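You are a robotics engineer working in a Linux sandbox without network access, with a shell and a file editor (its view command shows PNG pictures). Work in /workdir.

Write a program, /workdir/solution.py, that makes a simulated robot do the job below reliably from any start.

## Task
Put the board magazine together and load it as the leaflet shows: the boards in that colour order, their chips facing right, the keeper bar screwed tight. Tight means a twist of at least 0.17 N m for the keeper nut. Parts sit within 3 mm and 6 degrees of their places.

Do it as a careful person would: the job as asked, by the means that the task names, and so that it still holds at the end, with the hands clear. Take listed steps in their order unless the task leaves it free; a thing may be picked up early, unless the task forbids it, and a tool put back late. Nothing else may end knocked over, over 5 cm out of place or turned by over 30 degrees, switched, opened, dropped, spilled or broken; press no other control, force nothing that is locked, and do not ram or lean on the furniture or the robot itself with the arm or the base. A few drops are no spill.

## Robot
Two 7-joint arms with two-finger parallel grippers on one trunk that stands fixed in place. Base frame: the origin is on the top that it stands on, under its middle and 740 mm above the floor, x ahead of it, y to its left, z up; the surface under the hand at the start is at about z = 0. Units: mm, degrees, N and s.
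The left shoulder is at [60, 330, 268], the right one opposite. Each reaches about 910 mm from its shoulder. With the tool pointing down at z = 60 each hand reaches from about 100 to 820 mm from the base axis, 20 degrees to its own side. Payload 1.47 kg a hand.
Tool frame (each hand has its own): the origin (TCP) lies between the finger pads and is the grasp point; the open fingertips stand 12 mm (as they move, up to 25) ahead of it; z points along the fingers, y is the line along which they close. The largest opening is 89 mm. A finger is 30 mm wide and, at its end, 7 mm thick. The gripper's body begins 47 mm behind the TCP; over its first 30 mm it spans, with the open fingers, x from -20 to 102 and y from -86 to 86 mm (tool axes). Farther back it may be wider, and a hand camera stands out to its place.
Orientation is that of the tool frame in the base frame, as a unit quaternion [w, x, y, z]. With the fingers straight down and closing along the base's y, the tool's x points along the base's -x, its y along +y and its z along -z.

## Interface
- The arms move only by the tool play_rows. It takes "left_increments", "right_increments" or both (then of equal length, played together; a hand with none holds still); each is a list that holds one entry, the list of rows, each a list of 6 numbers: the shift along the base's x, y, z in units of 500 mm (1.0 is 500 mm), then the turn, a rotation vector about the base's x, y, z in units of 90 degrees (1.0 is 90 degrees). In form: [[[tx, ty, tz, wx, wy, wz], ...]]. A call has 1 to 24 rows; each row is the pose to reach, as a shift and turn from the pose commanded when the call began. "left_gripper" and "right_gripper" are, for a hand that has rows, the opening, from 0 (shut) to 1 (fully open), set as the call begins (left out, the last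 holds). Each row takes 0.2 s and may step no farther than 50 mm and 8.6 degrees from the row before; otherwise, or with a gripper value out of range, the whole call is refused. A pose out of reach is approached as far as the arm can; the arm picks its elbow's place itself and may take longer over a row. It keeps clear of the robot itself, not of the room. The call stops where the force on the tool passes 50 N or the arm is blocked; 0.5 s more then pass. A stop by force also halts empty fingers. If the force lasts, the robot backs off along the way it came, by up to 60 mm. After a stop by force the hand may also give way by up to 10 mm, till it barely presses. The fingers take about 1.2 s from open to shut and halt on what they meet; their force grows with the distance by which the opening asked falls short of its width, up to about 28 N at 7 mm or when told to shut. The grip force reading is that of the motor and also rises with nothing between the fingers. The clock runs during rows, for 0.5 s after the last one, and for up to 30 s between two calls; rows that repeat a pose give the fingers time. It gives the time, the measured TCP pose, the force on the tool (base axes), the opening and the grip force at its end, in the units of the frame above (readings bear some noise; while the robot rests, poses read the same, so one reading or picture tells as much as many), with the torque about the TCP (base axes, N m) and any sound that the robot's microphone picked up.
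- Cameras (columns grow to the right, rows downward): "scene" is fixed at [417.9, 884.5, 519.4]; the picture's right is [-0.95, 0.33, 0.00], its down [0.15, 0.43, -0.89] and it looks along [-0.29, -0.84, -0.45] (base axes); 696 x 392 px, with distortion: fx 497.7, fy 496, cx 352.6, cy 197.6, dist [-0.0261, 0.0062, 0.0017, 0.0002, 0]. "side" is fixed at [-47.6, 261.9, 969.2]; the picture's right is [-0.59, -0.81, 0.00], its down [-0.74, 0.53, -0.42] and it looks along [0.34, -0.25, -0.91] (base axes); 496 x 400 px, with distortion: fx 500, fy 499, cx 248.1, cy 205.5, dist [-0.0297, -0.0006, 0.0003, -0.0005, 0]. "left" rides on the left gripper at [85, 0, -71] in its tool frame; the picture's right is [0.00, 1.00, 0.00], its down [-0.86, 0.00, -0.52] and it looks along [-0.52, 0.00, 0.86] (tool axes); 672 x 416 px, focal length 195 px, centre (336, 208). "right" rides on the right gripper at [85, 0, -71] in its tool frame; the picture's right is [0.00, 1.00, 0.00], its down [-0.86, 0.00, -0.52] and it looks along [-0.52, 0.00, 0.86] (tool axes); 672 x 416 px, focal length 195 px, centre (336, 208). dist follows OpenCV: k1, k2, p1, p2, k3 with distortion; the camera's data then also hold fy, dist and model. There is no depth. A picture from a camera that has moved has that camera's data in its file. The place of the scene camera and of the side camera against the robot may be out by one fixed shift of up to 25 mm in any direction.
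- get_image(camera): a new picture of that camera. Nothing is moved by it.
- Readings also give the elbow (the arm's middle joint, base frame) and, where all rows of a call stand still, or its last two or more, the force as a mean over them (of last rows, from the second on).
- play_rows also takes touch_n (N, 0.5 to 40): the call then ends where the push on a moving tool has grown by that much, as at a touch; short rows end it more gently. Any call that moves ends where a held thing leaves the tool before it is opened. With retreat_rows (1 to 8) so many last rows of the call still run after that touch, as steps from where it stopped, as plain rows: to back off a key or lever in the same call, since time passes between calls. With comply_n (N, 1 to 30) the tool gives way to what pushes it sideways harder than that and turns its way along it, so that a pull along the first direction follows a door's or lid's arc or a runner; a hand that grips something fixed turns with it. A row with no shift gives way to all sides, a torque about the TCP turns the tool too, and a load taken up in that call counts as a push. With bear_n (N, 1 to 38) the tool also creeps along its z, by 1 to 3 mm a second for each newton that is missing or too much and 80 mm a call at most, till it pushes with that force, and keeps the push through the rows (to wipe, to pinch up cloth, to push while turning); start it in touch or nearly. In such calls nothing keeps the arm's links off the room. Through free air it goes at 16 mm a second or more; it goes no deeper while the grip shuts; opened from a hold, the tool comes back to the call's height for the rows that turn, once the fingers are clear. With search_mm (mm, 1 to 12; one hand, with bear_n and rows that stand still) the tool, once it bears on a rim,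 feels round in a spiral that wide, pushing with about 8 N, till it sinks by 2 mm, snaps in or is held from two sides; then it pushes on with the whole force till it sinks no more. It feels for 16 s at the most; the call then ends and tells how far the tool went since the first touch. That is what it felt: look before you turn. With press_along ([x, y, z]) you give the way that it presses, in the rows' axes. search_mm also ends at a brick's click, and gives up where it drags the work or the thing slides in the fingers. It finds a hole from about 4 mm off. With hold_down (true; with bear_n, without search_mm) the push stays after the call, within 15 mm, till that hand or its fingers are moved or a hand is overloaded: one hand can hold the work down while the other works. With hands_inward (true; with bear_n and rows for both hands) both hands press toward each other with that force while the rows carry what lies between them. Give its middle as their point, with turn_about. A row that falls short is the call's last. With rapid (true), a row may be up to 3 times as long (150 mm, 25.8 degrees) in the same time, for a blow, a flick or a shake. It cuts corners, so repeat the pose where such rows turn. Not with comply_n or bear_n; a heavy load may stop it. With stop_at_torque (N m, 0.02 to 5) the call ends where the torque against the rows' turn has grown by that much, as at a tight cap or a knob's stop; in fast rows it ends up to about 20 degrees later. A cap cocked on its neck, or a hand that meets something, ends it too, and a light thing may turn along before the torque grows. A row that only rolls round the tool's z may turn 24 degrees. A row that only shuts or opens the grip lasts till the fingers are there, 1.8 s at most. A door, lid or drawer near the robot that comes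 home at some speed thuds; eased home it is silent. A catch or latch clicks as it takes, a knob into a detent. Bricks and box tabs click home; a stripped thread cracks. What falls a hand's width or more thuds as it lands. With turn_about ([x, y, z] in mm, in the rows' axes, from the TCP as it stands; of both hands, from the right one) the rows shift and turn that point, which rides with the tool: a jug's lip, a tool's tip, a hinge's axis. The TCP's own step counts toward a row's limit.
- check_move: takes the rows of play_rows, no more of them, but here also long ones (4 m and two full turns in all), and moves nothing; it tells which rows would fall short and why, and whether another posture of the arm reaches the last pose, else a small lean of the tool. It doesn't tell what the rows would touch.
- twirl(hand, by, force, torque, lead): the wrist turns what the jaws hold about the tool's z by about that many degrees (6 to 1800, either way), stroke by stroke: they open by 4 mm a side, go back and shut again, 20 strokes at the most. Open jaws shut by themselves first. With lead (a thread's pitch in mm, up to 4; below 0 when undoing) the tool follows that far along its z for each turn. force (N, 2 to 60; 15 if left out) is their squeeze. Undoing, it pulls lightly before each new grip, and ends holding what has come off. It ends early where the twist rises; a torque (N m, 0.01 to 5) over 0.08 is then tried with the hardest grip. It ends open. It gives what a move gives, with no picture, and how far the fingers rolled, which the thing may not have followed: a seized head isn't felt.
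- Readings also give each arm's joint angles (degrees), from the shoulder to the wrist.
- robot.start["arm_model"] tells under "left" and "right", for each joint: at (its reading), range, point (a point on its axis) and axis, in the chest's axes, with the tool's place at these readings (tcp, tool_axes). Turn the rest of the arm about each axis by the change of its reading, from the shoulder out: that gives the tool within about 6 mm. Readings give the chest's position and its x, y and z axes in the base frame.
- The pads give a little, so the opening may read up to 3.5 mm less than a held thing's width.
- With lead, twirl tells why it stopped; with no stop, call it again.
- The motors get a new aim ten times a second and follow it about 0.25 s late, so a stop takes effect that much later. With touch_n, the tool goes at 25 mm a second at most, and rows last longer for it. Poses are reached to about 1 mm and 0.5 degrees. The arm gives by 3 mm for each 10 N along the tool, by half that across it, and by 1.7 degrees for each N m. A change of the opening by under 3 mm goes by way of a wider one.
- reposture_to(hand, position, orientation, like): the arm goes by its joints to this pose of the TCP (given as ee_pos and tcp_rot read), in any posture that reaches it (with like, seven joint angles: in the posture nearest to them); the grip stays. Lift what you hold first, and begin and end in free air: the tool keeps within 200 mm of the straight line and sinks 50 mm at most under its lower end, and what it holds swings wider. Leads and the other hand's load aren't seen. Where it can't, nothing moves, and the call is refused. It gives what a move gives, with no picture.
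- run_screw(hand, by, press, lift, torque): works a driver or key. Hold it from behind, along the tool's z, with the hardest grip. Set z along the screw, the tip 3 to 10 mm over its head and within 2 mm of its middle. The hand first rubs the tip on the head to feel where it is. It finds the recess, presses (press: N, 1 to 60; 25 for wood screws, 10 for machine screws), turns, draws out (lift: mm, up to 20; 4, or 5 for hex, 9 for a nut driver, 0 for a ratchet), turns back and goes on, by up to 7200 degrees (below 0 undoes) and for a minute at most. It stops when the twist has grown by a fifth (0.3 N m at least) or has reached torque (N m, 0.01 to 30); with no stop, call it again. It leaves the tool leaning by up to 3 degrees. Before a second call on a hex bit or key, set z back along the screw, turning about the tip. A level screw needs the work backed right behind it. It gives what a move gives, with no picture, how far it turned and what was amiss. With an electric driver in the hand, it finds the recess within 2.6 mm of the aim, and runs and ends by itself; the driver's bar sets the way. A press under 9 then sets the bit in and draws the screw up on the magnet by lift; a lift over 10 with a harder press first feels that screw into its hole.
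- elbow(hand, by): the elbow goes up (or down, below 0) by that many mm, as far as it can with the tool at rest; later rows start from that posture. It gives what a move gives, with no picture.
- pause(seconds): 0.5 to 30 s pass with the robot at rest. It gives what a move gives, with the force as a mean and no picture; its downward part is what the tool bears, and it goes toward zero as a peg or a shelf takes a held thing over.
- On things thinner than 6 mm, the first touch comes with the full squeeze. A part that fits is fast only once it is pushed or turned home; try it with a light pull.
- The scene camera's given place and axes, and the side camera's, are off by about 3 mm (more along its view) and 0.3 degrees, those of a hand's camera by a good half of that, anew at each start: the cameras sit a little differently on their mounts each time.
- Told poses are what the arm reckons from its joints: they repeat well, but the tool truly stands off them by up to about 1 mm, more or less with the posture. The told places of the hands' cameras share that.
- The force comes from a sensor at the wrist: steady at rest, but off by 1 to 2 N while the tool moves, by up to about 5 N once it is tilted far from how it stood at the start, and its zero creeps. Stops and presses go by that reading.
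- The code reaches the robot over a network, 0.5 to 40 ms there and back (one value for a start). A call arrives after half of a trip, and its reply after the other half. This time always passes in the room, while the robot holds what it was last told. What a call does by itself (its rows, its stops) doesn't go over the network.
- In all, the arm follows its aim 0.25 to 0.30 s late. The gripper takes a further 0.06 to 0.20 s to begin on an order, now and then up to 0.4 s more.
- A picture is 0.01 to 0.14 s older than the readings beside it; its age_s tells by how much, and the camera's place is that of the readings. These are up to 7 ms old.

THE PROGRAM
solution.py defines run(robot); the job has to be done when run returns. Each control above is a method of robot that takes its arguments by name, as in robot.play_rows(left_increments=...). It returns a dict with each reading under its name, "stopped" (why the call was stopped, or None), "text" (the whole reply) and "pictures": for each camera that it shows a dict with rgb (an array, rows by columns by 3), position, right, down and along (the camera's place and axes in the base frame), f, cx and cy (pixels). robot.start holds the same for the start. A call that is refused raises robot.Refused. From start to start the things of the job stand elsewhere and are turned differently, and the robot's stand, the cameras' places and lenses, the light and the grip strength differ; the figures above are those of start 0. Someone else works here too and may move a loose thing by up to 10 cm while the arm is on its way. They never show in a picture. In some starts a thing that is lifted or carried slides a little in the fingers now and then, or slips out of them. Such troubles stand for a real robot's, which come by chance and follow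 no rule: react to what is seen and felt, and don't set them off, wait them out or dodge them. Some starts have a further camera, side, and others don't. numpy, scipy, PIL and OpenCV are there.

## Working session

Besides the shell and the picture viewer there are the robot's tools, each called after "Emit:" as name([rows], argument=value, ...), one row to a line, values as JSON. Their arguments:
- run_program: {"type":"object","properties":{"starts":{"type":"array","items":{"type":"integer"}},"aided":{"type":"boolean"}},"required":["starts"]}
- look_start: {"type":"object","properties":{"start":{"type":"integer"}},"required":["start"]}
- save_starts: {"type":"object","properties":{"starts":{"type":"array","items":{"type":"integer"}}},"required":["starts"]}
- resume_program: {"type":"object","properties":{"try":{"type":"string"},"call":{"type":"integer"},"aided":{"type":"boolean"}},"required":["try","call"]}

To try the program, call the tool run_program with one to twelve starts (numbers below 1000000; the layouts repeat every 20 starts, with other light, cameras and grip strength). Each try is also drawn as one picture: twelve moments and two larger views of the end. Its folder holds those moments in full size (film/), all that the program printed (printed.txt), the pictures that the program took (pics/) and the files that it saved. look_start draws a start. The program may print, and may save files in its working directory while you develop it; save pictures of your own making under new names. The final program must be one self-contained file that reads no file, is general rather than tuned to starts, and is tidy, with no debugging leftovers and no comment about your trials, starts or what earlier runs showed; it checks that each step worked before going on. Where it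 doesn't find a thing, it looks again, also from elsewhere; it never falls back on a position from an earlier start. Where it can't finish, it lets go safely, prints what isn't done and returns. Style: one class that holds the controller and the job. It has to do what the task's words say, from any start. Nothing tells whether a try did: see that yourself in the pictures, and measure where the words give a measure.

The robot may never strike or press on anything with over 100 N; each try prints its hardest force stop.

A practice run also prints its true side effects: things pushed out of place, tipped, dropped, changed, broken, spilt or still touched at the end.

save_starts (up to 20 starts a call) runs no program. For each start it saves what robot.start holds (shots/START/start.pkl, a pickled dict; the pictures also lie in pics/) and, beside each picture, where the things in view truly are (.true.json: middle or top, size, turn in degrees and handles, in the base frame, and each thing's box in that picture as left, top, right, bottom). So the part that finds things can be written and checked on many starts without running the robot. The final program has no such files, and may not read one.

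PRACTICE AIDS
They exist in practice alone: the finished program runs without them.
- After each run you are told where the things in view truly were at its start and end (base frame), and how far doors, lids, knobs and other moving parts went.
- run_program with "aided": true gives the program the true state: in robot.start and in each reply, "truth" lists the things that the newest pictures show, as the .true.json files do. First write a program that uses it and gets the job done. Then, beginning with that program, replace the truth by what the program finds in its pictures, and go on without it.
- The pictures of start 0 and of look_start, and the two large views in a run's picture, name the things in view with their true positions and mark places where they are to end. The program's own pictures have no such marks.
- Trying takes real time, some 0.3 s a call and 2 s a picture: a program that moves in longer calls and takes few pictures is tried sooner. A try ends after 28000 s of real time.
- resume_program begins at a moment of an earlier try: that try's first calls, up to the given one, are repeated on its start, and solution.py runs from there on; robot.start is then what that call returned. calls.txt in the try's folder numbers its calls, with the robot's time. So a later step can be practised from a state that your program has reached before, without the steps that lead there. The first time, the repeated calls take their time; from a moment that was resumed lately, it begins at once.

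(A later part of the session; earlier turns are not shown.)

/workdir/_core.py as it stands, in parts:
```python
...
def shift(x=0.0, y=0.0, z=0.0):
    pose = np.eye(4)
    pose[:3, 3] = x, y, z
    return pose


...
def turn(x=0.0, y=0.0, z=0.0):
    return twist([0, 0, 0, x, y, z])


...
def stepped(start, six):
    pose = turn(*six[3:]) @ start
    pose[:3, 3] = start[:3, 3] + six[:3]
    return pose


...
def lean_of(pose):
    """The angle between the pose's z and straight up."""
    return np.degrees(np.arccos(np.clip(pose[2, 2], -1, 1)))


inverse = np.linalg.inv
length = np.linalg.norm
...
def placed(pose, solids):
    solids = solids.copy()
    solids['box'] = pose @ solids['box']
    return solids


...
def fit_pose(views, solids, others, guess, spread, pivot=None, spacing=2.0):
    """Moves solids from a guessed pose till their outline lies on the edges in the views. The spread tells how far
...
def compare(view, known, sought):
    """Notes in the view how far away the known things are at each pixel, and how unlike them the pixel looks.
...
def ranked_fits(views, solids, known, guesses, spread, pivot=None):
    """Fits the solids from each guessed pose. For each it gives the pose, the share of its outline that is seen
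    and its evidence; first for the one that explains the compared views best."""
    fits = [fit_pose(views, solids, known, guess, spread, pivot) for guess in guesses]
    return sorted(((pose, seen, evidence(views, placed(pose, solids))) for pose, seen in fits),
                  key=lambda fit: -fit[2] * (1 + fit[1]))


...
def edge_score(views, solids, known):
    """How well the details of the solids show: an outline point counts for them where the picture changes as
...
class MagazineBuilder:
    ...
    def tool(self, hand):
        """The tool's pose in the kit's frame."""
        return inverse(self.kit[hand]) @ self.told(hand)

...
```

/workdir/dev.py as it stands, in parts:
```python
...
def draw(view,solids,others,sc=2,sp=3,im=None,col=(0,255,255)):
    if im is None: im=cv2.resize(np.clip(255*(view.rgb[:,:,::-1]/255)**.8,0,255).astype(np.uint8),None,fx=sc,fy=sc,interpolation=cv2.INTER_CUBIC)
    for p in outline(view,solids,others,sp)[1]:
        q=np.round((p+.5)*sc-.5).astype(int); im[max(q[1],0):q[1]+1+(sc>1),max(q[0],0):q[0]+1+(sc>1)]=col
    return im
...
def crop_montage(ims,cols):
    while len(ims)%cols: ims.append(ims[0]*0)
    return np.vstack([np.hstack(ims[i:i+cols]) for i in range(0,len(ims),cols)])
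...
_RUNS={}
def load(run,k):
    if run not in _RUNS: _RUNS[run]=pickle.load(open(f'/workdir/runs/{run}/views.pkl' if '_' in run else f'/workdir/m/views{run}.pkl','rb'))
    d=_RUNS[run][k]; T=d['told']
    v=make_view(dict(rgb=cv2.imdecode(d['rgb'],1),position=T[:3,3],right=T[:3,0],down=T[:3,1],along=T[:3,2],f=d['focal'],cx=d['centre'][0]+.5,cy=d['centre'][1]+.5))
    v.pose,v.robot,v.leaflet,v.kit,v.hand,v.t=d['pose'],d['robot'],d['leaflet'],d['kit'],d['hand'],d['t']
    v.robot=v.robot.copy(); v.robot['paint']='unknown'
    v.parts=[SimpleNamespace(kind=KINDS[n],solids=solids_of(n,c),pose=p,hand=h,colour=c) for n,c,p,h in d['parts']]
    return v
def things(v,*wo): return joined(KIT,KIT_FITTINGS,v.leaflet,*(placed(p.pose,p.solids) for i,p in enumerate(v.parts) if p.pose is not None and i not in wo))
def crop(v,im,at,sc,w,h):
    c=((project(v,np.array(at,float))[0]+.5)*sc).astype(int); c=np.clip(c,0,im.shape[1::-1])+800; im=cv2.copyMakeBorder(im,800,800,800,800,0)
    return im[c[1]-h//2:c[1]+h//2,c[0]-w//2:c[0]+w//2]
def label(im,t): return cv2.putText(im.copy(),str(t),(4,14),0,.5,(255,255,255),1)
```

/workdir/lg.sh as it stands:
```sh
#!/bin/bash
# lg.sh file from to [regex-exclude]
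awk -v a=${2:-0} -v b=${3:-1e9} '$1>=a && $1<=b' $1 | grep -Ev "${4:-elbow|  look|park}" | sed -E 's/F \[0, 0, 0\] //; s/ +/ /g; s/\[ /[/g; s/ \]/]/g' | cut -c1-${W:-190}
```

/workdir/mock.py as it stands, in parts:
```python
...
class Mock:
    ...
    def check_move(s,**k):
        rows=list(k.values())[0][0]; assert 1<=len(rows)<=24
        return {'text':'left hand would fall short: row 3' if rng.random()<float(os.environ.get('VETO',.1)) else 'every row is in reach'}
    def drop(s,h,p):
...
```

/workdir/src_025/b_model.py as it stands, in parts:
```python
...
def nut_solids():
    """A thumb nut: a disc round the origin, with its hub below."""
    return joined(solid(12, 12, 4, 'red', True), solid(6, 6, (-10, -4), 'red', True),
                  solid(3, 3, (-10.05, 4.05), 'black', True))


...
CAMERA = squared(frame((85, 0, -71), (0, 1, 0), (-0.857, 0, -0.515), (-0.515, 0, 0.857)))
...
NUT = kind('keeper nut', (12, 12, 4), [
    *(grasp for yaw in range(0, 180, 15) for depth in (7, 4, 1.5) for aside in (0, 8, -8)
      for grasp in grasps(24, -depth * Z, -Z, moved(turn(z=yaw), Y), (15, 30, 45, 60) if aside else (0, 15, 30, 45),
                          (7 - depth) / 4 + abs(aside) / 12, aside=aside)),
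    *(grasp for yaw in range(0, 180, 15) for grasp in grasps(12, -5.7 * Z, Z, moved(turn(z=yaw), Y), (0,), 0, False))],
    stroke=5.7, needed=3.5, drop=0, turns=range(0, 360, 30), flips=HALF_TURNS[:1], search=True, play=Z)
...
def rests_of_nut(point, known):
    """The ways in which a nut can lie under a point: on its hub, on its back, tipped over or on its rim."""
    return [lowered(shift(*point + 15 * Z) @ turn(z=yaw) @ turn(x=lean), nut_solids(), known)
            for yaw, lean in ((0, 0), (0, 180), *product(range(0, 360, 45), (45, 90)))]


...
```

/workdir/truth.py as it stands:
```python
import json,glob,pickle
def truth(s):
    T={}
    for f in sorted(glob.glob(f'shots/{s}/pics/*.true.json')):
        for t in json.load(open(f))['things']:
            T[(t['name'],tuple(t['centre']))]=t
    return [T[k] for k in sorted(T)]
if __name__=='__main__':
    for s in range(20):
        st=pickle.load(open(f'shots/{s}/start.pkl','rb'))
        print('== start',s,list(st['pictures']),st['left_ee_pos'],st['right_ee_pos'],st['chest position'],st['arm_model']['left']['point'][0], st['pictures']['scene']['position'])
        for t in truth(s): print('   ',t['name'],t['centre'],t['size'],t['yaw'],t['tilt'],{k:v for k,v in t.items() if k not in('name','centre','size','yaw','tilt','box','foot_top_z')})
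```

```bash
cd /workdir; export OMP_NUM_THREADS=1 OPENBLAS_NUM_THREADS=1; sed -n 225,246p src/b_model.py; cat > t_nf.py <<'E'
from dev import *
import dev,glob,pickle
out=[]
for path in sorted(glob.glob('runs/02[235]_start*/views.pkl')):
    run=path.split('/')[1]; dev._RUNS.clear(); D=pickle.load(open(path,'rb')); dev._RUNS[run]=D
    for k in range(len(D)-1):
        for i in (13,14):
            h=D[k]['parts'][i][3]
            if h and D[k]['t']==D[k+1]['t'] and D[k]['hand']=='left' and D[k+1]['hand']=='right' or h and abs(D[k]['t']-D[k+1]['t'])<.2 and D[k]['hand']=='left' and D[k+1]['hand']=='right':
                V=[load(run,k),load(run,k+1)]; own=V[h=='right']; tool=own.pose@inverse(CAMERA)
                pose=V[1].parts[i].pose; known=things(V[1],i); S=nut_solids(); pads=tool@shift(z=15)
                starts=[(1.5,0),(6,0),*((6,a) for a in (-60,-40,-20,20,40,60))]
                near,*others=(fit_pose(V,S,known,stepped(pose,np.r_[0,0,0,a*tool[:3,1]]),(f,.7,f,1,f,1),pads) for f,a in starts)
                far=max(others,key=lambda f:f[1]); pose,seen=far if far[1]>near[1]+.08 else near
                flips=[fit_pose(V,S,known,stepped(pose,np.r_[0,0,0,a*tool[:3,1]]),(1.5,.7,1.5,1,5,1),pads) for a in (0,180)]
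                sc=[edge_score(V,placed(f[0],S),known) for f in flips]
                print(run,k,i,'seen %.2f | %.2f %.2f | edge %4.0f %4.0f lean %3.0f %3.0f'%(seen,flips[0][1],flips[1][1],*sc,lean_of(flips[0][0]),lean_of(flips[1][0])),flush=True)
E
timeout 560 python3 t_nf.py > v/nf.txt; wc -l v/nf.txt; awk '{d=$8-$7; e=$12-$11; print $0, "dseen",d,"dedge",e}' v/nf.txt | sort -k19 -g -r | head -40
```

```text
    *(grasp for x in (0, -10, 10) for grasp in grasps(7, (x, 0, 25), -Z, Y, (0, 10, 20), abs(x) / 5)),
    *edge_grasps(72, X, [(z * Z, abs(z) / 15) for z in (-28, -14, 0, 14)]),
    *pinches(1.6, Z, [(x, 0, -31) for x in (0, -16, 16)]),
    *(grasp for s in SIDES for grasp in pinches(7.6, -s * X, [(s * 17, -3, z) for z in (0, -14)]))],
    stroke=58, needed=30, drop=14, flips=HALF_TURNS)
BAR = kind('keeper bar', (135, 11, 4), [
    *(grasp for x in (0, -10, 10) for roll in (0, -11, 11, -20, 20) for depth in (4.5, 3.5)
      for toward, closing in [moved(turn(x=roll), (-Z, Y))]
      for grasp in grasps(22 + abs(roll) / 12, x * X + depth * toward, toward, closing, (0,),
                          abs(x) / 4 + abs(roll) / 15 - depth + 4.5)),
    *(grasp for s in SIDES for x in (-40, 40) for depth in (17, 10)
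      for grasp in grasps(8, (x, s * (depth - 11), 0), s * Y, Z, (0,), (17 - depth) / 4, False))],
    stroke=19.5, needed=11, drop=6, turns=(0, 180), search=True, slack=4.5)
NUT = kind('keeper nut', (12, 12, 4), [
    *(grasp for yaw in range(0, 180, 15) for depth in (7, 4, 1.5) for aside in (0, 8, -8)
      for grasp in grasps(24, -depth * Z, -Z, moved(turn(z=yaw), Y), (15, 30, 45, 60) if aside else (0, 15, 30, 45),
                          (7 - depth) / 4 + abs(aside) / 12, aside=aside)),
    *(grasp for yaw in range(0, 180, 15) for grasp in grasps(12, -5.7 * Z, Z, moved(turn(z=yaw), Y), (0,), 0, False))],
    stroke=5.7, needed=3.5, drop=0, turns=range(0, 360, 30), flips=HALF_TURNS[:1], search=True, play=Z)
NUT_STARTED, NUT_HOME, NUT_TWIST = 141.0, 135.0, 0.25


98 v/nf.txt
025_start174 111 14 seen 0.72 | 0.70 0.74 | edge   63  121 lean  31 149 dseen 0.04 dedge 58
025_start174 113 14 seen 0.56 | 0.58 0.80 | edge   38   93 lean   2 179 dseen 0.22 dedge 55
025_start174 151 14 seen 0.54 | 0.51 0.84 | edge   46  100 lean   6 178 dseen 0.33 dedge 54
025_start174 122 14 seen 0.54 | 0.55 0.80 | edge   55  105 lean   6 178 dseen 0.25 dedge 50
025_start174 115 14 seen 0.51 | 0.55 0.73 | edge   43   93 lean   2 177 dseen 0.18 dedge 50
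025_start174 158 14 seen 0.60 | 0.60 0.84 | edge   45   92 lean   7 178 dseen 0.24 dedge 47
025_start174 132 14 seen 0.55 | 0.50 0.82 | edge   49   95 lean   7 178 dseen 0.32 dedge 46
025_start174 120 14 seen 0.56 | 0.51 0.81 | edge   60  104 lean   7 178 dseen 0.3 dedge 44
025_start174 139 14 seen 0.54 | 0.54 0.83 | edge   59  102 lean   2 178 dseen 0.29 dedge 43
025_start174 137 14 seen 0.54 | 0.54 0.85 | edge   57   99 lean   2 179 dseen 0.31 dedge 42
025_start174 160 14 seen 0.54 | 0.50 0.79 | edge   43   84 lean   2 173 dseen 0.29 dedge 41
025_start174 130 14 seen 0.49 | 0.54 0.81 | edge   43   84 lean   7 179 dseen 0.27 dedge 41
025_start174 156 14 seen 0.54 | 0.51 0.84 | edge   46   84 lean   7 180 dseen 0.33 dedge 38
025_start174 149 14 seen 0.58 | 0.59 0.83 | edge   48   85 lean   2 180 dseen 0.24 dedge 37
025_start174 141 14 seen 0.56 | 0.59 0.84 | edge   54   87 lean   6 177 dseen 0.25 dedge 33
022_start130 118 13 seen 0.77 | 0.78 0.58 | edge   87  110 lean   1 177 dseen -0.2 dedge 23
022_start127 104 13 seen 0.80 | 0.83 0.64 | edge   80   90 lean   2 177 dseen -0.19 dedge 10
025_start164 106 13 seen 0.90 | 0.91 0.87 | edge   69   78 lean   9 177 dseen -0.04 dedge 9
022_start128 106 14 seen 0.82 | 0.81 0.59 | edge   89   90 lean   2 177 dseen -0.22 dedge 1
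022_start125 103 13 seen 0.78 | 0.77 0.71 | edge  108  107 lean   4 173 dseen -0.06 dedge -1
022_start139 114 14 seen 0.82 | 0.85 0.58 | edge   98   93 lean   1 174 dseen -0.27 dedge -5
025_start166 104 14 seen 0.89 | 0.90 0.63 | edge  106   99 lean   0 176 dseen -0.27 dedge -7
022_start130 116 13 seen 0.73 | 0.76 0.62 | edge   93   86 lean   1 180 dseen -0.14 dedge -7
023_start155 153 14 seen 0.86 | 0.80 0.61 | edge   90   82 lean   2 177 dseen -0.19 dedge -8
023_start155 150 14 seen 0.69 | 0.67 0.67 | edge   69   61 lean  91  88 dseen 0 dedge -8
022_start127 102 13 seen 0.84 | 0.82 0.68 | edge   91   83 lean   1 178 dseen -0.14 dedge -8
025_start164 112 13 seen 0.93 | 0.87 0.79 | edge   68   59 lean   3 177 dseen -0.08 dedge -9
025_start162 106 13 seen 0.90 | 0.87 0.58 | edge  103   94 lean   1 177 dseen -0.29 dedge -9
023_start155 157 14 seen 0.86 | 0.79 0.66 | edge   90   81 lean   8 171 dseen -0.13 dedge -9
025_start169 102 13 seen 0.96 | 0.96 0.77 | edge   60   49 lean   0 179 dseen -0.19 dedge -11
022_start131 104 14 seen 0.89 | 0.91 0.58 | edge  114  103 lean   4 176 dseen -0.33 dedge -11
022_start125 122 14 seen 0.78 | 0.76 0.57 | edge   76   64 lean   1 178 dseen -0.19 dedge -12
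025_start162 119 14 seen 0.76 | 0.74 0.65 | edge   86   73 lean   2 177 dseen -0.09 dedge -13
023_start155 132 13 seen 0.86 | 0.85 0.54 | edge   79   65 lean   0 179 dseen -0.31 dedge -14
022_start128 117 13 seen 0.90 | 0.91 0.66 | edge   87   73 lean   3 178 dseen -0.25 dedge -14
025_start169 104 13 seen 0.96 | 0.96 0.74 | edge   63   47 lean   1 180 dseen -0.22 dedge -16
022_start136 134 14 seen 0.90 | 0.90 0.56 | edge  114   98 lean   1 178 dseen -0.34 dedge -16
025_start164 110 13 seen 0.94 | 0.96 0.80 | edge   79   62 lean   7 173 dseen -0.16 dedge -17
022_start125 105 13 seen 0.75 | 0.72 0.54 | edge  112   95 lean   2 177 dseen -0.18 dedge -17
022_start123 135 13 seen 0.73 | 0.69 0.56 | edge   92   75 lean   3 176 dseen -0.13 dedge -17
```

```bash
cd /workdir; export OMP_NUM_THREADS=1 OPENBLAS_NUM_THREADS=1; grep -v 174 v/nf.txt | awk '{print $8-$7, $0}' | sort -g -r | head -4; sed -n '/^def lowered/,/^$/p' src/b_model.py; cat > t_n2.py <<'E'
from dev import *
run='025_start174'
for ks in ((104,105,106),(107,108,109)):
    V=[load(run,k) for k in ks]; known=things(V[-1],14); S=nut_solids()
    for v in V: compare(v,known,NUT)
    p=np.array([56.6,162.8,17.5]); pivot=shift(*p)
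    R=rests_of_nut(p,known); print([round(r[2,3],1) for r in R[:4]])
    for pose,seen,sup in ranked_fits(V,S,known,R,(2,2,.3,.5,.5,15),pivot)[:5]+ranked_fits(V,S,known,[shift(56.6,162.8,z)@turn(x=180) for z in (12,14,16)],(2,2,2,5,5,15),pivot):
        print(pose[:3,3],round(lean_of(pose)),round(seen,2),round(sup),round(edge_score(V,placed(pose,S),known)))
E
python3 t_n2.py
```

```text
0 023_start155 150 14 seen 0.69 | 0.67 0.67 | edge   69   61 lean  91  88
-0.04 025_start164 106 13 seen 0.90 | 0.91 0.87 | edge   69   78 lean   9 177
-0.06 022_start125 120 14 seen 0.78 | 0.69 0.63 | edge   87   68 lean   2 179
-0.06 022_start125 103 13 seen 0.78 | 0.77 0.71 | edge  108  107 lean   4 173
def lowered(pose, solids, onto):
    """The pose at which the solids, let down from above, meet the others."""
    for _ in range(80):
        gap = clearance(placed(pose, solids), onto)
        if gap < 0.2:
            break
        pose = shift(z=-max(gap, 0.5)) @ pose
    return pose

[np.float64(18.0), np.float64(12.0), np.float64(19.3), np.float64(20.0)]
[ 56.62 162.26  19.28] 45 0.74 629 139
[ 56.54 162.87  18.01] 0 0.77 620 153
[ 56.66 162.43  19.33] 45 0.8 604 155
[ 56.75 162.44  19.17] 45 0.78 614 150
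[ 56.31 162.25  19.21] 45 0.74 624 139
[ 56.45 162.94  17.56] 180 0.87 613 238
[ 56.52 162.66  18.04] 177 0.86 612 250
[ 56.38 163.06  17.17] 179 0.85 610 243
[np.float64(18.0), np.float64(12.0), np.float64(19.3), np.float64(20.0)]
[ 56.63 163.32  17.91] 0 0.75 1019 144
[ 56.8  162.03  19.22] 45 0.6 977 165
[ 56.88 162.72  18.91] 45 0.56 979 142
[ 56.9  162.91  19.11] 45 0.53 983 147
[ 56.5  162.22  18.86] 45 0.59 910 172
[ 56.34 163.18  16.56] 179 0.76 1003 220
[ 56.29 163.14  16.72] 180 0.74 1004 217
[ 56.24 163.27  16.32] 178 0.73 1004 219
```

```bash
cd /workdir; W=200 ./lg.sh runs/025_start160/log.txt 640 1010 "elbow|park|veto|noroute|repos|  look|genexpr|play_ \[|register" | tail -32; echo; W=200 ./lg.sh runs/025_start164/log.txt 950 1290 "elbow|park|veto|noroute|repos|  look|genexpr|play_ \[|register" | head -60
```

```text
 984.2 519 !! travel the left hand has no free way
 984.2 531 take nut13 right cost 14.9 op 42 w 24 tip [6.7 -3.9 -6.1] z [-2.2 1.3 -9.7] x [8.3 -5. -2.6]
 984.2 532 !! travel the left hand has no free way
 984.2 546 take nut13 right cost 16.2 op 42 w 24 tip [7.5 -2. -6.1] z [-2.5 0.7 -9.7] x [9.3 -2.6 -2.6]
 984.2 548 !! travel the left hand has no free way
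 984.2 562 take nut13 left cost 18.3 op 42 w 24 tip [-6. 3.5 0.] z [-4.3 2.6 -8.7] x [7.4 -4.4 -5.]
 984.2 567 !! travel the left hand has no free way
 984.2 636 DRAG nut13 left 33.7 way [-35. -60.6 0.] tool [-123.6 -135.2 42.4] [-4.5 4.5 -7.7] [1.2 8.8 4.5]
 984.2 664 !! travel the left hand has no free way
 984.2 682 take nut13 right cost 18.0 op 42 w 24 tip [7.5 -2. -6.1] z [-2.5 0.7 -9.7] x [9.3 -2.6 -2.6]
 984.2 683 !! travel the left hand has no free way
 984.2 698 take nut13 right cost 15.0 op 42 w 24 tip [0. 0. -1.5] z [-3.5 3.6 -8.7] x [6. -6.2 -5.]
 984.2 699 !! travel the left hand has no free way
 984.2 715 take nut13 right cost 15.6 op 42 w 24 tip [6.7 -3.9 -3.6] z [-2.2 1.3 -9.7] x [8.3 -5. -2.6]
 984.2 716 !! travel the left hand has no free way
 984.2 761 DRAG nut13 left 25.0 way [10. -17.3 0.] tool [-124. -130.1 40.] [-2.4 2.4 -9.4] [6.6 -6.6 -3.4]
 984.2 768 !! travel the left hand has no free way
 984.2 780 take nut13 right cost 13.8 op 42 w 24 tip [0. 0. -1.5] z [-3.5 3.6 -8.7] x [6. -6.2 -5.]
 984.2 781 !! travel the left hand has no free way
 984.2 793 take nut13 right cost 15.5 op 42 w 24 tip [7.5 -2. -3.6] z [-2.5 0.7 -9.7] x [9.3 -2.6 -2.6]
 984.2 795 !! travel the left hand has no free way
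 984.2 804 take nut13 right cost 13.8 op 42 w 24 tip [0. 0. -4.] z [-2.5 0.7 -9.7] x [9.3 -2.6 -2.6]
 984.2 805 !! travel the left hand has no free way
 984.2 879 DRAG nut13 left 35.4 way [35. -60.6 0.] tool [-123.6 -135.2 42.4] [-4.5 4.5 -7.7] [-1.2 -8.8 -4.5]
 984.2 894 !! travel the left hand has no free way
 984.2 904 take nut13 right cost 14.1 op 42 w 24 tip [0. 0. -1.5] z [-3.5 3.6 -8.7] x [6. -6.2 -5.]
 984.2 905 !! travel the left hand has no free way
 984.2 918 take nut13 right cost 16.0 op 42 w 24 tip [0. 0. -1.5] z [-2.2 1.3 -9.7] x [8.3 -5. -2.6]
 984.2 919 !! travel the left hand has no free way
 984.2 932 take nut13 right cost 16.6 op 42 w 24 tip [0. 0. -1.5] z [-2.2 1.3 -9.7] x [8.3 -5. -2.6]
 984.2 933 !! travel the left hand has no free way
 984.2 988 DRAG nut13 left 38.0 way [0. 70. 0.] tool [-126.3 -124.1 41.2] [-3.4 0. -9.4] [-9.4 0. 3.4]

 961.2 112 r twirl {'by': 1800, 'force': 15, 'torque': 0.25, 'lead': 1} [-0.7 123.8 159.3] F [-0.1, -0.1, -0.8] op 38.1 [74, 29, -1, 89, 1, 63, 163] 990.0
 1023.4 112 r twirl {'by': 1800, 'force': 15, 'torque': 0.25, 'lead': 1} [-0.9 124.6 157.4] F [0.1, -0.1, -0.8] op 37.4 [74, 29, -1, 90, 0, 62, 164] 900.0
 1059.9 112 r twirl {'by': 1800, 'force': 15, 'torque': 0.25, 'lead': 1} [-1.1 124.1 157.1] F [-0.2, -0.4, -0.8] op 38.1 [63, 29, 13, 90, -8, 62, 85] the twist at the wrist rose to the torque asked fo
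 1060.7 112 r play_ [-1.1 124.1 157.1] F [0.0, -0.1, -0.5] op 38.1 [63, 29, 13, 90, -8, 62, 85] 
 1068.0 112 l play_ [168.1 208.4 280.3] F [0.6, 0.3, 0.0] op 70.0 [10, -12, -20, 120, 13, 90, 20] 
 1070.0 112 l play_ [83.9 222.8 199.2] F [0.6, 0.7, 1.0] op 70.0 [4, -5, -26, 132, 19, 96, 23] 
 1071.3 112 fit inspect 2 0.7 moved [-1. 0.6 -0.4 -0.4 0.6 -0.] at [-1. 124.1 134.6 -0.4 0.6 -0.]
 1071.3 112 tighten gave None [-1. 124.1 134.6 -0.4 0.6 -0.]
 1071.3 112 TIGHTEN nut14
 1071.3 112 INSTALL nut14 goal [0. -123.5 141. 0. 0. 0.]
 1071.3 112 LOCATE nut14
 1084.7 112 l play_ [-71. -306.5 75.6] F [0.2, 0.5, 0.6] op 88.9 [42, 32, 32, 107, 10, 54, 96] 
 1085.8 112 l play_ [-134.1 -336.1 64.4] F [0.4, 0.4, 0.6] op 88.9 [50, 35, 32, 105, 8, 50, 102] 
 1085.8 112 !! move the left arm did not get there: it fell short goal [-139.3 -337.9 64.1 -163.9 -43.9 36.3] at [-134.1 -336.1 64.4 -163.9 -44. 36.3] [50. 35. 32. 105. 8. 50. 102.] [29. -35. 0. 78. 1
 1085.8 112 LOCATE nut14
 1098.9 116 !! travel the left hand has no free way
 1098.9 116 LOCATE nut14
 1105.8 116 l play_ [-117.7 -289.1 221.1] F [1.4, -0.1, -0.3] op 88.9 [38, -12, 46, 138, 23, 23, 64] 
 1107.4 116 l play_ [-164.7 -266.1 163.8] F [1.4, -0.5, -0.2] op 88.9 [38, -9, 52, 144, 23, 17, 72] 
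 1114.5 116 l play_ [-92.4 -325.5 255.8] F [0.0, 0.4, 0.6] op 88.9 [77, 18, -6, 90, 24, 80, -19] 
 1116.5 116 l play_ [-118.2 -337.6 109.8] F [0.3, 0.2, 0.8] op 88.9 [78, 28, -3, 101, 30, 62, -31] 
 1122.6 117 l play_ [-63.2 -334.5 108.] F [1.7, -0.4, 0.1] op 88.9 [73, 16, 5, 126, 7, 18, -100] 
 1125.4 117 l play_ [-164.3 -291.2 109.3] F [1.0, -0.3, 0.0] op 88.9 [74, 6, 14, 142, -4, 6, -119] 
 1125.4 119 likeliest 3 10 [-165.3 -337.5 10.7 -1.6 0.4 32.] lean 2 0.84 953
 1125.4 119 likeliest 3 10 [-165.5 -337.5 11. -1.7 -8.9 69.9] lean 9 0.82 954
 1125.4 121 likeliest 3 18 [-165.2 -337.8 10.4 0. 0. 1.9] lean 0 0.85 949
 1125.4 121 likeliest 3 18 [-165.4 -337.4 11.1 1.6 67.8 164.1] lean 45 0.66 856
 1125.4 121 locate gave None [-165.2 -337.8 10.4 0. 0. 1.9]
 1125.4 134 take nut14 left cost 10.1 op 42 w 24 tip [0. 0. -4.] z [-2.2 -1.4 -9.7] x [8.2 5.1 -2.6]
 1163.2 138 l play_ [-54.1 -354.3 214.7] F [1.0, -0.3, -0.1] op 41.6 [45, 12, 31, 112, 9, 42, 88] 
 1165.2 138 l play_ [-146.3 -325.9 88.3] F [0.7, -0.4, 0.4] op 41.6 [56, 22, 29, 119, 5, 36, 110] 
 1166.5 138 likeliest 1 1 [-164.6 -337.9 10.4 -0. 0.1 1.9] lean 0 0.97 428
 1168.7 138 l play_ [-155.2 -331.4 47.6] F [0.5, 0.0, 0.5] op 41.6 [81, 25, 4, 118, 22, 32, 98] 
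 1170.7 138 l play_ {'touch_n': 6} [-158.8 -334.7 29.9] F [0.8, 0.0, 0.0] op 41.6 [81, 28, 4, 117, 23, 30, 98] 
 1172.0 138 l play_ [-158.8 -334.8 30.] F [0.8, 0.0, 0.3] op 25.2 [81, 28, 4, 117, 23, 30, 98] 
 1194.1 152 !! travel the right hand has no free way
 1213.8 152 r play_ [148. -227.1 214.7] F [0.2, 0.5, 0.3] op 70.0 [20, 9, -7, 115, 35, 94, 38] 
 1215.0 152 r play_ [147.9 -227. 215.] F [0.2, 1.0, 0.1] op 70.0 [20, 9, -7, 115, 35, 93, 38] 
 1219.2 154 lower drop 0 hold change [0.4 0.5 1.1 -1.9 1.4 0.]
 1221.4 154 l play_ {'touch_n': 5} [4.7 -127.2 160.3] F [0.6, 0.0, 0.7] op 24.8 [41, -3, 18, 130, 7, 65, 25] stopped in row 8 (left hand): the force on the tool changed by as much as was asked; the co
 1221.4 154 lowered True [0.4 -0.7 0.1 -0. 0.1 -0.]
 1222.9 154 l play_ [4.7 -126.1 160.2] F [0.3, -0.3, 0.5] op 30.1 [41, -3, 18, 130, 7, 65, 25] 
 1224.5 154 fit inspect 2 0.89 moved [0.4 -0. -0.3 -0.1 1.1 0.] at [0.2 -123.9 140.7 0.5 1. -60.]
 1224.5 154 HOME nut14 [0. 0. -0.3] 0.0
 1235.4 155 l play_ [0.4 -122.7 220.8] F [1.0, -0.3, -0.3] op 38.1 [39, -19, 21, 136, 7, 62, 56] 
 1239.5 155 l play_ {'touch_n': 6} [-0.2 -123.1 161.7] F [0.5, -0.2, 0.0] op 38.1 [59, -13, 4, 142, 1, 51, 62] 
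```

```bash
cd /workdir; W=200 ./lg.sh runs/025_start160/log.txt 600 984.1 "elbow|park|veto|noroute|repos|  look|genexpr|play_ \[|register|bar12|lower|inspect" | head -20; grep -E "noroute|veto" runs/025_start160/log.txt | awk '$1>984 && $1<985' | sed -E 's/ +/ /g; s/hand would fall short//; s/; another posture.*//' | cut -c1-260 | awk '{k=$3 $4 $5 $6; if (c[k]++<3) print}' | head -12;  W=200 ./lg.sh runs/025_start160/log.txt 984.3 2000 "elbow|park|veto|noroute|repos|  look|genexpr|play_ \[|register|likeliest" | head -24; echo; W=200 ./lg.sh runs/025_start165/log.txt 255 680 "elbow|park|veto|noroute|repos|  look|genexpr|play_ \[|register|likeliest" | head -50
```

```text
 601.8 73 l play_ {'touch_n': 6} [50.6 192.9 112.4] F [-0.3, 0.0, 0.2] op 24.8 [3, -32, 1, 165, 2, 57, 3] 
 603.1 73 l play_ [50.3 200.6 112.7] F [-0.4, 0.0, 0.2] op 24.8 [2, -32, 0, 165, 1, 57, 2] 
 604.7 73 l play_ {'touch_n': 6} [49.6 200.7 101.1] F [-0.3, 0.0, 0.2] op 24.8 [2, -31, 0, 166, 1, 55, 2] 
 606.0 73 l play_ [49.6 200.7 101.] F [-0.1, -0.2, -0.1] op 6.8 [2, -31, 0, 166, 1, 55, 2] 
 620.8 76 l play_ {'touch_n': 5} [3.9 -77.4 142.3] F [-0.3, 0.2, 0.2] op 6.8 [16, -17, 37, 145, 21, 57, 38] 
 622.5 76 l play_ {'touch_n': 5} [4.3 -77.6 133.2] F [0.0, 0.3, -0.2] op 6.8 [16, -16, 37, 146, 21, 56, 38] 
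 624.0 76 l play_ [4.4 -77.9 133.3] F [-0.3, -1.1, 0.3] op 13.0 [16, -16, 37, 146, 21, 56, 38] 
 625.8 76 HOME board4 [0. 0. 0.] 0.0
 639.4 77 r play_ [103.6 -0.1 99.2] F [-0.6, 0.5, 0.2] op 37.1 [41, 25, 15, 106, 3, 56, 144] 
 639.4 78 likeliest 1 1 [88.2 -2. 20.2 0.4 -0. 89.9] lean 0 0.94 5016
 641.8 78 r play_ [95.6 -2.3 58.2] F [-0.6, 0.1, 0.1] op 27.4 [42, 28, 15, 109, 3, 50, 144] 
 644.0 78 r play_ {'touch_n': 6} [91.7 -1.9 40.5] F [-0.2, 0.5, 0.0] op 27.4 [43, 30, 15, 110, 3, 47, 144] 
 645.1 78 r play_ [91.7 -1.7 40.7] F [0.0, 0.8, 0.2] op 22.7 [43, 30, 15, 110, 2, 48, 144] 
 655.2 78 l play_ [125.8 72. 222.8] F [-0.9, 0.1, 0.3] op 69.8 [17, -3, -12, 125, 26, 92, 29] 
 656.5 78 l play_ [106.5 74.8 204.2] F [-0.9, 0.1, 0.5] op 69.8 [16, -1, -12, 127, 27, 93, 31] 
 663.0 79 r play_ {'touch_n': 5} [4. -1.9 144.8] F [-0.1, 0.2, -1.2] op 22.7 [47, 12, 19, 117, 7, 57, 152] 
 664.1 79 r play_ [4.1 -2. 145.4] F [-0.2, 0.4, 0.0] op 29.2 [47, 12, 19, 116, 6, 57, 151] 
 665.9 80 TIGHTEN nut14
 665.9 80 INSTALL nut14 goal [0. 123.5 141. 0. 0. 0.]
 665.9 80 LOCATE nut14
 984.2 133 veto left [-134. -168.5 110.7] -> [ 93.2 54.5 805.9] 52 left : row 15 (row 15: the arm is stretched; short by 48.0 mm and 291.0 degrees
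 984.2 133 veto left [-134. -168.5 110.7] -> [ 93.2 54.5 805.9] 57 left : row 16, 17, 18, 19 (row 16: the arm is stretched; short by 43.0 mm and 308.0 degrees
 984.2 133 veto left [-134. -168.5 110.7] -> [ 93.2 54.5 805.9] 54 left : row 14, 15, 16, 17, 18 (row 14: the arm is stretched; short by 51.0 mm and 319.0 degrees
 984.2 134 noroute left from [-134. -168.5 110.7] to [ 93.2 54.5 805.9] [ 85. 12. 0. 121. -2. 72. -154.] room 30 piece 0 vs beige [56. 0. 4.] 20 | [ 30. -35. 0. 78. 0. 72. -0.] room 30 piece 0 vs beige [56. 0. 4.] 20 |
 984.2 156 noroute: goal out of reach left [ 93.2 54.5 805.9 134.8 -36.4 85.7]
 984.2 177 noroute: goal out of reach left [ 93.2 54.5 805.9 134.8 -36.4 85.7]
 984.2 270 noroute left from [-134. -168.5 110.7] to [-134.7 -139.7 82.4] [ 85. 12. 0. 121. -2. 72. -154.] room 30 piece 0 vs beige [56. 0. 4.] 20 | [ 85. 23. -0. 114. -3. 83. 42.] room 26.9 piece 4 vs unknown [-235. -119.8 42.7] 9.0 |
 984.2 272 noroute left from [-134. -168.5 110.7] to [-134.7 -139.7 82.4] [ 85. 12. 0. 121. -2. 72. -154.] room 30 piece 0 vs beige [56. 0. 4.] 20 | [ 85. 23. -0. 114. -3. 83. 42.] room 26.9 piece 4 vs unknown [-235. -119.8 42.7] 9.0 |
 984.2 273 noroute: goal out of reach left [ 93.2 54.5 805.9 134.8 -36.4 85.7]
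 1554.2 988 l play_ [-126.1 -124.6 81.3] F [-0.4, -0.4, 0.8] op 0.0 [76, -5, -4, 150, 27, 45, -129] 
 1558.0 988 l play_ {'touch_n': 5} [-125.8 -124.7 40.5] F [0.4, 0.4, 2.5] op 0.0 [76, 2, -3, 150, 32, 38, -134] stopped in row 16 (left hand): the force on the tool changed by as much as was asked; th
 1559.4 988 l play_ {'bear_n': 5} [-125.6 -124.9 40.2] F [1.8, -0.1, 5.0] op 0.0 [76, 2, -2, 150, 32, 38, -134] 
 1560.9 988 l play_ {'bear_n': 5} [-126.3 -43.9 34.] F [-0.2, 0.0, 0.9] op 0.0 [73, -9, -4, 165, 32, 36, -139] 
 1562.7 988 LOCATE nut13
 1579.8 992 l play_ [-117.5 -122.4 131.8] F [0.0, -0.3, 0.6] op 88.9 [31, -2, 50, 133, -1, 69, 109] 
 1581.2 992 l play_ [-134.8 -100.9 109.9] F [-0.3, -0.4, 0.6] op 88.9 [32, 0, 52, 136, -3, 68, 116] 
 1597.3 993 r play_ [155.8 -211.8 628.7] F [-0.4, 0.0, 0.3] op 88.9 [57, -24, -14, 85, -6, 83, -80] 
 1602.2 993 r play_ [-54.6 -52.1 311.7] F [0.3, 0.2, 0.4] op 88.9 [83, -18, -8, 122, -3, 69, -145] 
 1604.5 993 r play_ [-135.3 -54.6 119.4] F [0.0, 0.3, -0.1] op 88.9 [87, -4, -3, 141, -1, 43, -155] 
 1609.2 993 r play_ [-134.7 -54.2 259.2] F [0.0, 0.5, -0.1] op 88.9 [82, -15, 2, 128, 0, 67, -66] 
 1617.7 997 r play_ [-134.3 -111.9 135.7] F [-0.2, 0.2, 0.0] op 88.9 [65, -18, 18, 151, 8, 47, 58] 
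 1619.4 997 r play_ [-135.1 -123.8 119.5] F [-0.1, 0.7, -0.2] op 88.9 [62, -19, 21, 154, 10, 44, 75] 
 1633.6 997 l play_ [-135.4 -123.3 179.7] F [-0.4, -0.3, 0.9] op 88.9 [65, -24, 18, 148, 8, 55, -44] 
 1634.7 997 l play_ [-134.9 -123.5 180.2] F [0.0, -0.5, 0.8] op 88.9 [65, -24, 18, 148, 8, 56, -44] 
 1648.4 997 r play_ [-134.8 -124.5 179.] F [-0.1, 0.3, 0.0] op 88.9 [62, -26, 20, 149, 10, 56, -46] 
 1649.5 997 r play_ [-134.7 -123.4 179.3] F [-0.1, 0.4, 0.1] op 88.9 [62, -26, 20, 149, 10, 56, -46] 
 1650.6 1001 locate gave None [-136. -124. 9.8 0.1 -0. -2.8]
 1650.6 1015 take nut13 left cost 15.2 op 42 w 24 tip [0. 0. -1.5] z [-2.5 0.8 -9.7] x [9.2 -2.9 -2.6]
 1680.9 1015 l play_ [-95. -149.4 141.5] F [-0.4, 0.1, 1.1] op 41.8 [42, -10, 29, 141, 21, 55, 38] 
 1682.2 1015 l play_ [-115.1 -130.5 90.4] F [-0.6, -0.4, 1.1] op 41.8 [42, -5, 31, 146, 20, 49, 41] 
 1684.3 1015 l play_ [-124.4 -127.9 49.5] F [-0.3, -0.4, 0.9] op 41.8 [43, 2, 32, 148, 19, 40, 43] 
 1686.3 1015 l play_ {'touch_n': 6} [-129.2 -126.6 32.2] F [-0.3, -0.4, 1.1] op 41.8 [44, 5, 33, 149, 18, 36, 44] 
 1687.6 1015 l play_ [-129.2 -126.7 32.2] F [-0.4, -0.5, 1.0] op 24.8 [44, 5, 33, 149, 18, 36, 44] 

 257.6 37 l play_ [16. 147. 292.3] F [0.6, -0.1, 0.0] op 88.8 [-66, -62, 57, 122, 31, 117, 55] 
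 260.8 37 l play_ [82.6 176.8 208.3] F [0.2, 0.2, -0.1] op 88.8 [-88, -69, 70, 122, 46, 115, 81] 
 263.5 40 edges 3 0 [485 378] [-105.5 152.4 3.9 -68.7 65.5 -68.9] lean 87 0.89
 271.6 40 r play_ [-80.1 131.6 290.] F [0.1, 0.2, 0.4] op 88.8 [49, 12, 28, 94, -4, 71, 75] 
 273.3 40 r play_ [-105.6 152.5 145.4] F [0.2, 0.1, -0.3] op 88.8 [55, 25, 26, 100, -13, 58, 86] 
 296.1 45 r play_ [75. -191.7 765.3] F [-2.0, -0.2, 2.4] op 88.8 [57, -31, -8, 80, -16, 72, 16] 
 297.7 45 r play_ [39.9 -243.3 806.1] F [-2.1, -0.3, 2.4] op 88.8 [54, -36, -5, 77, -20, 74, 12] 
 304.2 45 r play_ [124. -99.9 585.5] F [-1.1, -0.4, 0.9] op 88.8 [50, -12, -3, 80, -13, 85, -107] 
 308.2 45 r play_ [-105.9 152.6 145.2] F [-0.4, -0.3, 0.2] op 88.8 [69, 22, 10, 102, -5, 56, -159] 
 313.4 45 r play_ [-105.1 114.2 86.6] F [-0.9, 0.1, 1.0] op 88.8 [68, 14, 10, 136, 23, 7, -95] 
 313.4 48 edges 3 0 [531 354] [-106. 152.3 3. -70.4 67.9 -67.3] lean 90 0.85
 313.4 48 locate gave None [-106. 152.3 3. -70.4 67.9 -67.3]
 313.4 48 take plate2 right cost 48.5 op 54 w 44 tip [-32. 3. 0.] z [-0.1 0. -10.] x [-0.4 10. 0.]
 322.3 49 r play_ [-97.8 198.5 83.3] F [-0.1, 0.1, 0.0] op 58.0 [81, 36, -4, 91, 3, 53, -17] 
 323.2 49 r play_ [-106.7 183.8 83.5] F [-0.1, 0.1, -0.2] op 58.0 [82, 33, -4, 96, 3, 51, -16] 
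 325.5 49 r play_ [-107.3 182.2 41.5] F [0.0, -0.1, -0.1] op 53.5 [83, 37, -5, 97, 4, 46, -17] 
 327.4 49 r play_ {'touch_n': 6} [-107.5 181.9 24.4] F [0.2, -0.4, 0.4] op 53.5 [83, 39, -5, 97, 5, 44, -17] 
 329.3 49 r play_ [-107.5 181.9 24.5] F [0.4, -0.2, 0.2] op 43.9 [83, 39, -5, 97, 5, 44, -17] 
 330.7 49 HAND_OVER plate2
 343.8 52 r play_ [84.4 -175.6 340.7] F [-1.7, 1.4, 2.2] op 43.9 [42, -23, -34, 135, 52, 77, 110] 
 347.5 52 r play_ [59.3 -115.2 328.7] F [-1.9, 1.6, 3.3] op 43.9 [43, -27, -30, 156, 92, 70, 136] 
 353.9 53 l play_ [123.4 35.9 465.1] F [0.0, 0.3, -0.4] op 70.0 [20, -24, -5, 112, 34, 79, 64] 
 356.3 53 l play_ [113.5 34.2 392.5] F [-0.2, 0.4, -0.1] op 70.0 [17, -21, -7, 122, 46, 82, 82] 
 356.3 53 edges 2 0 [364 264] [93.2 -89.2 329.4 0.6 -0. -0.5] lean 1 0.93
 356.3 54 take plate2 left cost 8.9 op 22 w 4 tip [15. 0. 6.] z [0. 0.1 -10.] x [10. -0.1 0.]
 362.4 54 l play_ [108.2 -90.8 419.6] F [-0.1, 0.1, 0.1] op 22.1 [35, 5, 13, 80, -2, 96, 47] 
 364.8 55 l play_ [111.2 -87.9 379.2] F [0.3, 0.0, -0.2] op 22.1 [34, 2, 13, 90, 0, 88, 46] 
 366.9 55 l play_ {'touch_n': 6} [111.2 -87.8 360.7] F [0.1, 0.3, 0.3] op 22.1 [34, 1, 13, 94, 0, 85, 46] 
 368.3 55 l play_ [111.2 -87.6 360.7] F [0.1, 0.7, 0.1] op 4.0 [34, 1, 13, 94, 0, 85, 46] 
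 369.4 55 r play_ [62.3 -112.1 327.9] F [-2.0, 1.4, 3.2] op 60.0 [11, -23, -1, 156, 97, 82, 137] 
 371.6 55 r play_ [62.1 -202.2 327.7] F [-2.1, 1.7, 3.3] op 60.0 [3, -24, -13, 156, 80, 93, 137] 
 371.6 55 hand_over gave None [96.4 -88.1 330.2 -0.5 -0. 0.2]
 380.4 55 r play_ [29.9 -49. 185.6] F [-1.0, 0.2, 1.7] op 70.0 [21, -13, 18, 147, 72, 46, 76] 
 381.9 55 r play_ [22.9 -31.3 182.3] F [-1.1, 1.0, 1.8] op 70.0 [23, -12, 21, 146, 70, 42, 70] 
 383.2 55 edges 2 0 [254 193] [-2. 95. 131.3 0.6 0.2 0.6] lean 1 0.93
 385.8 57 edges 2 0 [255 187] [0.4 95.6 118.2 -0. -0.1 1.1] lean 0 0.92
 387.6 57 lower drop 0 hold change [-0.9 -0.4 -1.4 0.1 0.1 -0.2]
 391.4 57 l play_ {'touch_n': 5} [15.8 96.5 117.2] F [0.0, 0.5, 0.4] op 4.0 [32, -26, 2, 162, 2, 44, 34] stopped in row 17 (left hand): the force on the tool changed by as much as was asked; the comma
 392.8 57 l play_ {'bear_n': 8} [17.4 95.8 114.1] F [0.5, 1.6, 5.6] op 4.0 [32, -25, 2, 161, 2, 43, 34] 
 394.2 57 l play_ {'touch_n': 5} [18.5 95.8 111.5] F [2.4, -0.3, -0.3] op 4.0 [32, -24, 3, 162, 1, 42, 34] stopped in row 5 (left hand): the force on the tool changed by as much as was asked; the comm
 395.6 57 l play_ {'bear_n': 8} [18.7 95.7 111.] F [3.7, 1.7, 8.7] op 4.0 [32, -24, 2, 162, 2, 42, 34] 
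 395.6 57 lowered True [3. -0.9 14.9 -0.1 -0.2 -0.]
 397.1 57 l play_ [18.7 95.7 111.4] F [0.0, 0.3, 0.3] op 10.0 [32, -24, 2, 162, 2, 42, 34] 
 398.9 57 !! move the left arm did not get there: it fell short goal [18. 95.9 171.4 179.8 1.9 1.] at [15.1 96.9 166.8 179.9 1.9 0.3] [32. -32. 2. 157. 2. 55. 34.] [48. -12. -2. 146. 66. 37. 72.] t: 3
 398.9 57 PRESS_HOME plate2
 407.3 57 r play_ [42.2 -248.3 804.8] F [-1.9, 0.1, 2.4] op 70.0 [38, -35, -2, 78, -6, 72, 4] 
 413.3 57 l play_ [-0.1 96. 150.1] F [0.0, 0.2, -0.2] op 0.0 [14, -36, 22, 160, 16, 54, 114] 
 418.6 57 l play_ {'bear_n': 10} [2.4 94.9 128.8] F [0.1, 2.9, 10.2] op 0.0 [14, -33, 24, 162, 16, 49, 114] 
 420.0 57 press_home gave None [3. 94.8 78.9 -0.1 -0.2 1.]
 420.0 57 LOCATE plate2
```

```bash
cd /workdir; export OMP_NUM_THREADS=1 OPENBLAS_NUM_THREADS=1; sed -n '/^def wall_solids/,/^$/p;/^def plate_solids/,/^$/p' src/b_model.py; sed -n '/^WALL = /,/^BOARD/p' src/b_model.py;  W=200 ./lg.sh runs/025_start165/log.txt 420 680 "elbow|park|veto|noroute|repos|  look|genexpr|play_ \[|register|likeliest|no free way" | head -30; grep -E "HOME|  look" runs/025_start165/log.txt | awk '$1>100 && $1<470 {print $1,$4,$5,$6,$7,$8}' | grep -E "wall|^(38|39|4)" | cut -c1-40 | tr '\n' ';'
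```

```text
def wall_solids():
    """Like all flat parts, the wall lies along its x with its top toward z. Its ribs face -y."""
    return joined(solid(108, 2, (-36, 14), 'black'), solid(93.3, 2, (14, 36), 'black'),
                  solid(88, (-5, -2), (-22, 36), 'black'),
                  *(solid((s * 97.7, s * 108), 2, (14, 36), 'black') for s in SIDES),
                  *(solid((x - 1.2, x + 1.2), (-5.05, -4.9), (-22, 30), 'groove') for x in GROOVES))

def plate_solids():
    return joined(solid(52, 2, (0, 22), 'yellow'), solid(36.1, 2, (-22, 0), 'yellow'),
                  *(solid((s * 40.5, s * 52), 2, (-22, 0), 'yellow') for s in SIDES))

WALL = kind('wall', (108, 2, 36), [
    *(grasp for x in (0, -12, 12) for grasp in grasps(7, (x, -1.5, 12), -Z, Y, (0, 12), abs(x) / 8)),
    *edge_grasps(72, Z, [(x * X, abs(abs(x) - 36) / 12) for x in (-80, -54, -36, -18, 18, 36, 54, 80)]),
    *(grasp for x in (-66, -44, 44, 66) for y in (-2.3, -3.1)  # by the ribs alone
      for grasp in grasps(58, (x, y, 7), Y, Z, (0,), abs(x) / 12 - 2 * y - 2, False)),
    *pinches(7, Z, [(x, -1.5, -10) for x in (0, -35, 35, -70, 70)]),
    *pinches(7, -Z, [(x, -1.5, 16) for x in (-70, 70)]),
    *(grasp for s in SIDES for grasp in pinches(4, -s * X, [(s * 91, 0, z) for z in (0, -18)]))],
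    stroke=14, needed=11.5, drop=1, flips=HALF_TURNS, search=True, play=Y)
PLATE = kind('end plate', (52, 2, 22), [
    *(grasp for x, tilts in ((15, (0,)), (7, (15, 22)), (0, (22, 30, 38))) for s in SIDES[:1 + bool(x)]
      for depth in (16, 12) for grasp in grasps(4, (s * x, 0, 22 - depth), -Z, Y, tilts, x / 15 + 12 - 0.75 * depth)),
    *edge_grasps(44, Z, [(x * X, (32 - abs(x)) / 8) for x in (-32, -20, 20, 32)]),
    *pinches(4, Z, [(x, 0, -9) for x in (0, -25, 25)]),
    *(grasp for s in SIDES for grasp in pinches(4, -s * X, [(s * 37, 0, z) for z in (4, -6)]))],
    stroke=44, needed=26, drop=17, turns=(0, 180), flips=HALF_TURNS[:1], search=True)
BOARD = kind('board', (36, 0.8, 44), [
 420.0 57 press_home gave None [3. 94.8 78.9 -0.1 -0.2 1.]
 420.0 57 LOCATE plate2
 425.2 57 l play_ [2.2 55.9 162.2] F [-0.2, 0.0, -0.1] op 88.8 [21, -13, 31, 140, -10, 71, 84] 
 431.7 57 l play_ [2.8 56.6 162.] F [0.2, 0.1, -0.5] op 88.8 [56, -11, -3, 140, -16, 73, -29] 
 432.7 57 l play_ [2.8 56.6 162.] F [0.1, 0.1, -0.6] op 88.8 [56, -11, -3, 139, -16, 73, -29] 
 437.9 58 l play_ [27.2 87.2 159.2] F [0.4, 0.2, -0.1] op 88.8 [40, -8, -8, 136, 3, 75, 97] 
 440.4 58 l play_ [41.1 94.5 161.8] F [-0.2, 0.3, -0.3] op 88.8 [33, -7, -8, 135, 10, 75, 140] 
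 440.4 62 edges 3 0 [422 335] [2.5 94.7 83.9 0.5 3.3 0.4] lean 3 0.85
 440.4 62 locate gave None [2.5 94.7 83.9 0.5 3.3 0.4]
 440.4 64 take plate2 left cost 8.3 op 14 w 4 tip [15. 0. 6.] z [-0.6 0.1 -10.] x [-10. -0.1 0.6]
 470.1 69 l play_ [59.6 68.9 249.3] F [-0.1, 0.4, -0.1] op 17.6 [60, -36, -22, 145, -16, 61, -113] 
 471.8 69 l play_ [16.6 95. 174.3] F [-0.2, 0.4, 0.1] op 17.6 [63, -36, -27, 155, -18, 60, -130] 
 475.1 70 l play_ {'touch_n': 6} [18.9 93.8 123.6] F [0.0, 0.4, 0.0] op 17.6 [63, -29, -30, 160, -19, 48, -130] 
 476.4 70 l play_ [15.4 95.1 124.] F [0.1, 0.3, 0.0] op 13.7 [63, -30, -30, 160, -19, 48, -129] 
 477.9 70 l play_ {'touch_n': 6} [15.8 95.7 114.5] F [-0.2, 0.2, -0.2] op 13.7 [63, -29, -30, 161, -20, 46, -129] 
 479.3 70 l play_ [15.8 95.7 114.5] F [-0.2, 0.1, -0.3] op 4.0 [63, -29, -30, 161, -20, 46, -129] 
 488.8 70 r play_ [83.5 -7.4 375.] F [-1.3, 0.7, 2.1] op 70.0 [35, -19, 5, 126, 50, 49, 50] 
 492.1 70 r play_ [22.6 -31.7 181.5] F [-1.0, 0.6, 1.7] op 70.0 [36, -12, 9, 146, 69, 39, 71] 
 492.1 71 edges 2 0 [276 219] [1.3 94.7 131.9 -0. 4.1 0.9] lean 4 0.93
 495.1 73 edges 2 0 [279 224] [-0.3 95.7 117.9 -0.2 -0. 0.9] lean 0 0.93
 497.1 73 LAY_DOWN plate2
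 505.5 73 r play_ [42.5 -247.1 805.1] F [-1.6, 0.2, 2.6] op 70.0 [28, -35, 0, 78, 2, 72, -1] 
 511.9 73 l play_ [58.3 469.8 80.1] F [0.0, 0.3, -0.4] op 12.0 [20, 23, -49, 124, 0, 71, -121] 
 511.9 73 !! call the end plate slipped out
 511.9 73 LOCATE plate2
 516.9 73 l play_ [41.5 456.2 229.9] F [-0.4, 0.7, -0.2] op 88.8 [3, -34, -34, 142, -19, 68, 11] 
 517.7 73 l play_ [41.6 456.3 229.9] F [-0.4, 0.7, -0.1] op 88.8 [3, -34, -34, 142, -19, 68, 11] 
 524.6 74 l play_ [133.7 457.2 210.8] F [0.1, 0.4, -0.9] op 88.8 [-18, 7, -5, 110, -8, 85, -134] 
 525.9 74 l play_ [137.7 456.5 208.5] F [-0.3, 0.5, -0.3] op 88.8 [-18, 8, -5, 109, -9, 86, -141] 
 543.7 78 l play_ [244.1 251.4 497.9] F [-0.1, 0.6, -0.3] op 88.8 [5, -13, -2, 94, -5, 79, 50] 
146.6 wall0 [ 0. -0.4 0.;200.0 wall1 [0. 0.9 0. ];383.2 33 l True [ 99.;383.2 34 r True [ 41.9;385.8 35 l True [100.7 98.5;385.8 36 r True [ 42.;398.9 plate2    ;426.5 37 l True [ 77.1;432.7 38 l True [ 3.7;440.4 39 l True [ 31.7;
```

```bash
cd /workdir; export OMP_NUM_THREADS=1 OPENBLAS_NUM_THREADS=1; grep -E "  look" runs/025_start165/log.txt | awk '$1>395 && $1<500 {print $1,$4,$5}' | tr '\n' ';'; cat > t_p.py <<'E'
from dev import *
run='025_start165'; ims=[]
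for k in (35,36,37,38,39,40):
    v=load(run,k); at=(0,95,80)
    d=length(v.pose[:3,3]-at); sc=int(np.clip(d/45,2,5))
    im=cv2.resize(np.clip(255*(v.rgb[:,:,::-1]/255)**.6,0,255).astype(np.uint8),None,fx=sc,fy=sc,interpolation=cv2.INTER_CUBIC)
    for i in (0,1): draw(v,placed(v.parts[i].pose,v.parts[i].solids),things(v,i),sc,4,im)
    ims.append(label(crop(v,im,at,sc,600,460),f'{k} {v.hand[0]}'))
cv2.imwrite('v/a.png',crop_montage(ims,3))
E
python3 t_p.py
```

```text
426.5 37 l;432.7 38 l;440.4 39 l;471.8 40 l;492.1 41 l;492.1 42 r;495.1 43 l;495.1 44 r;
```

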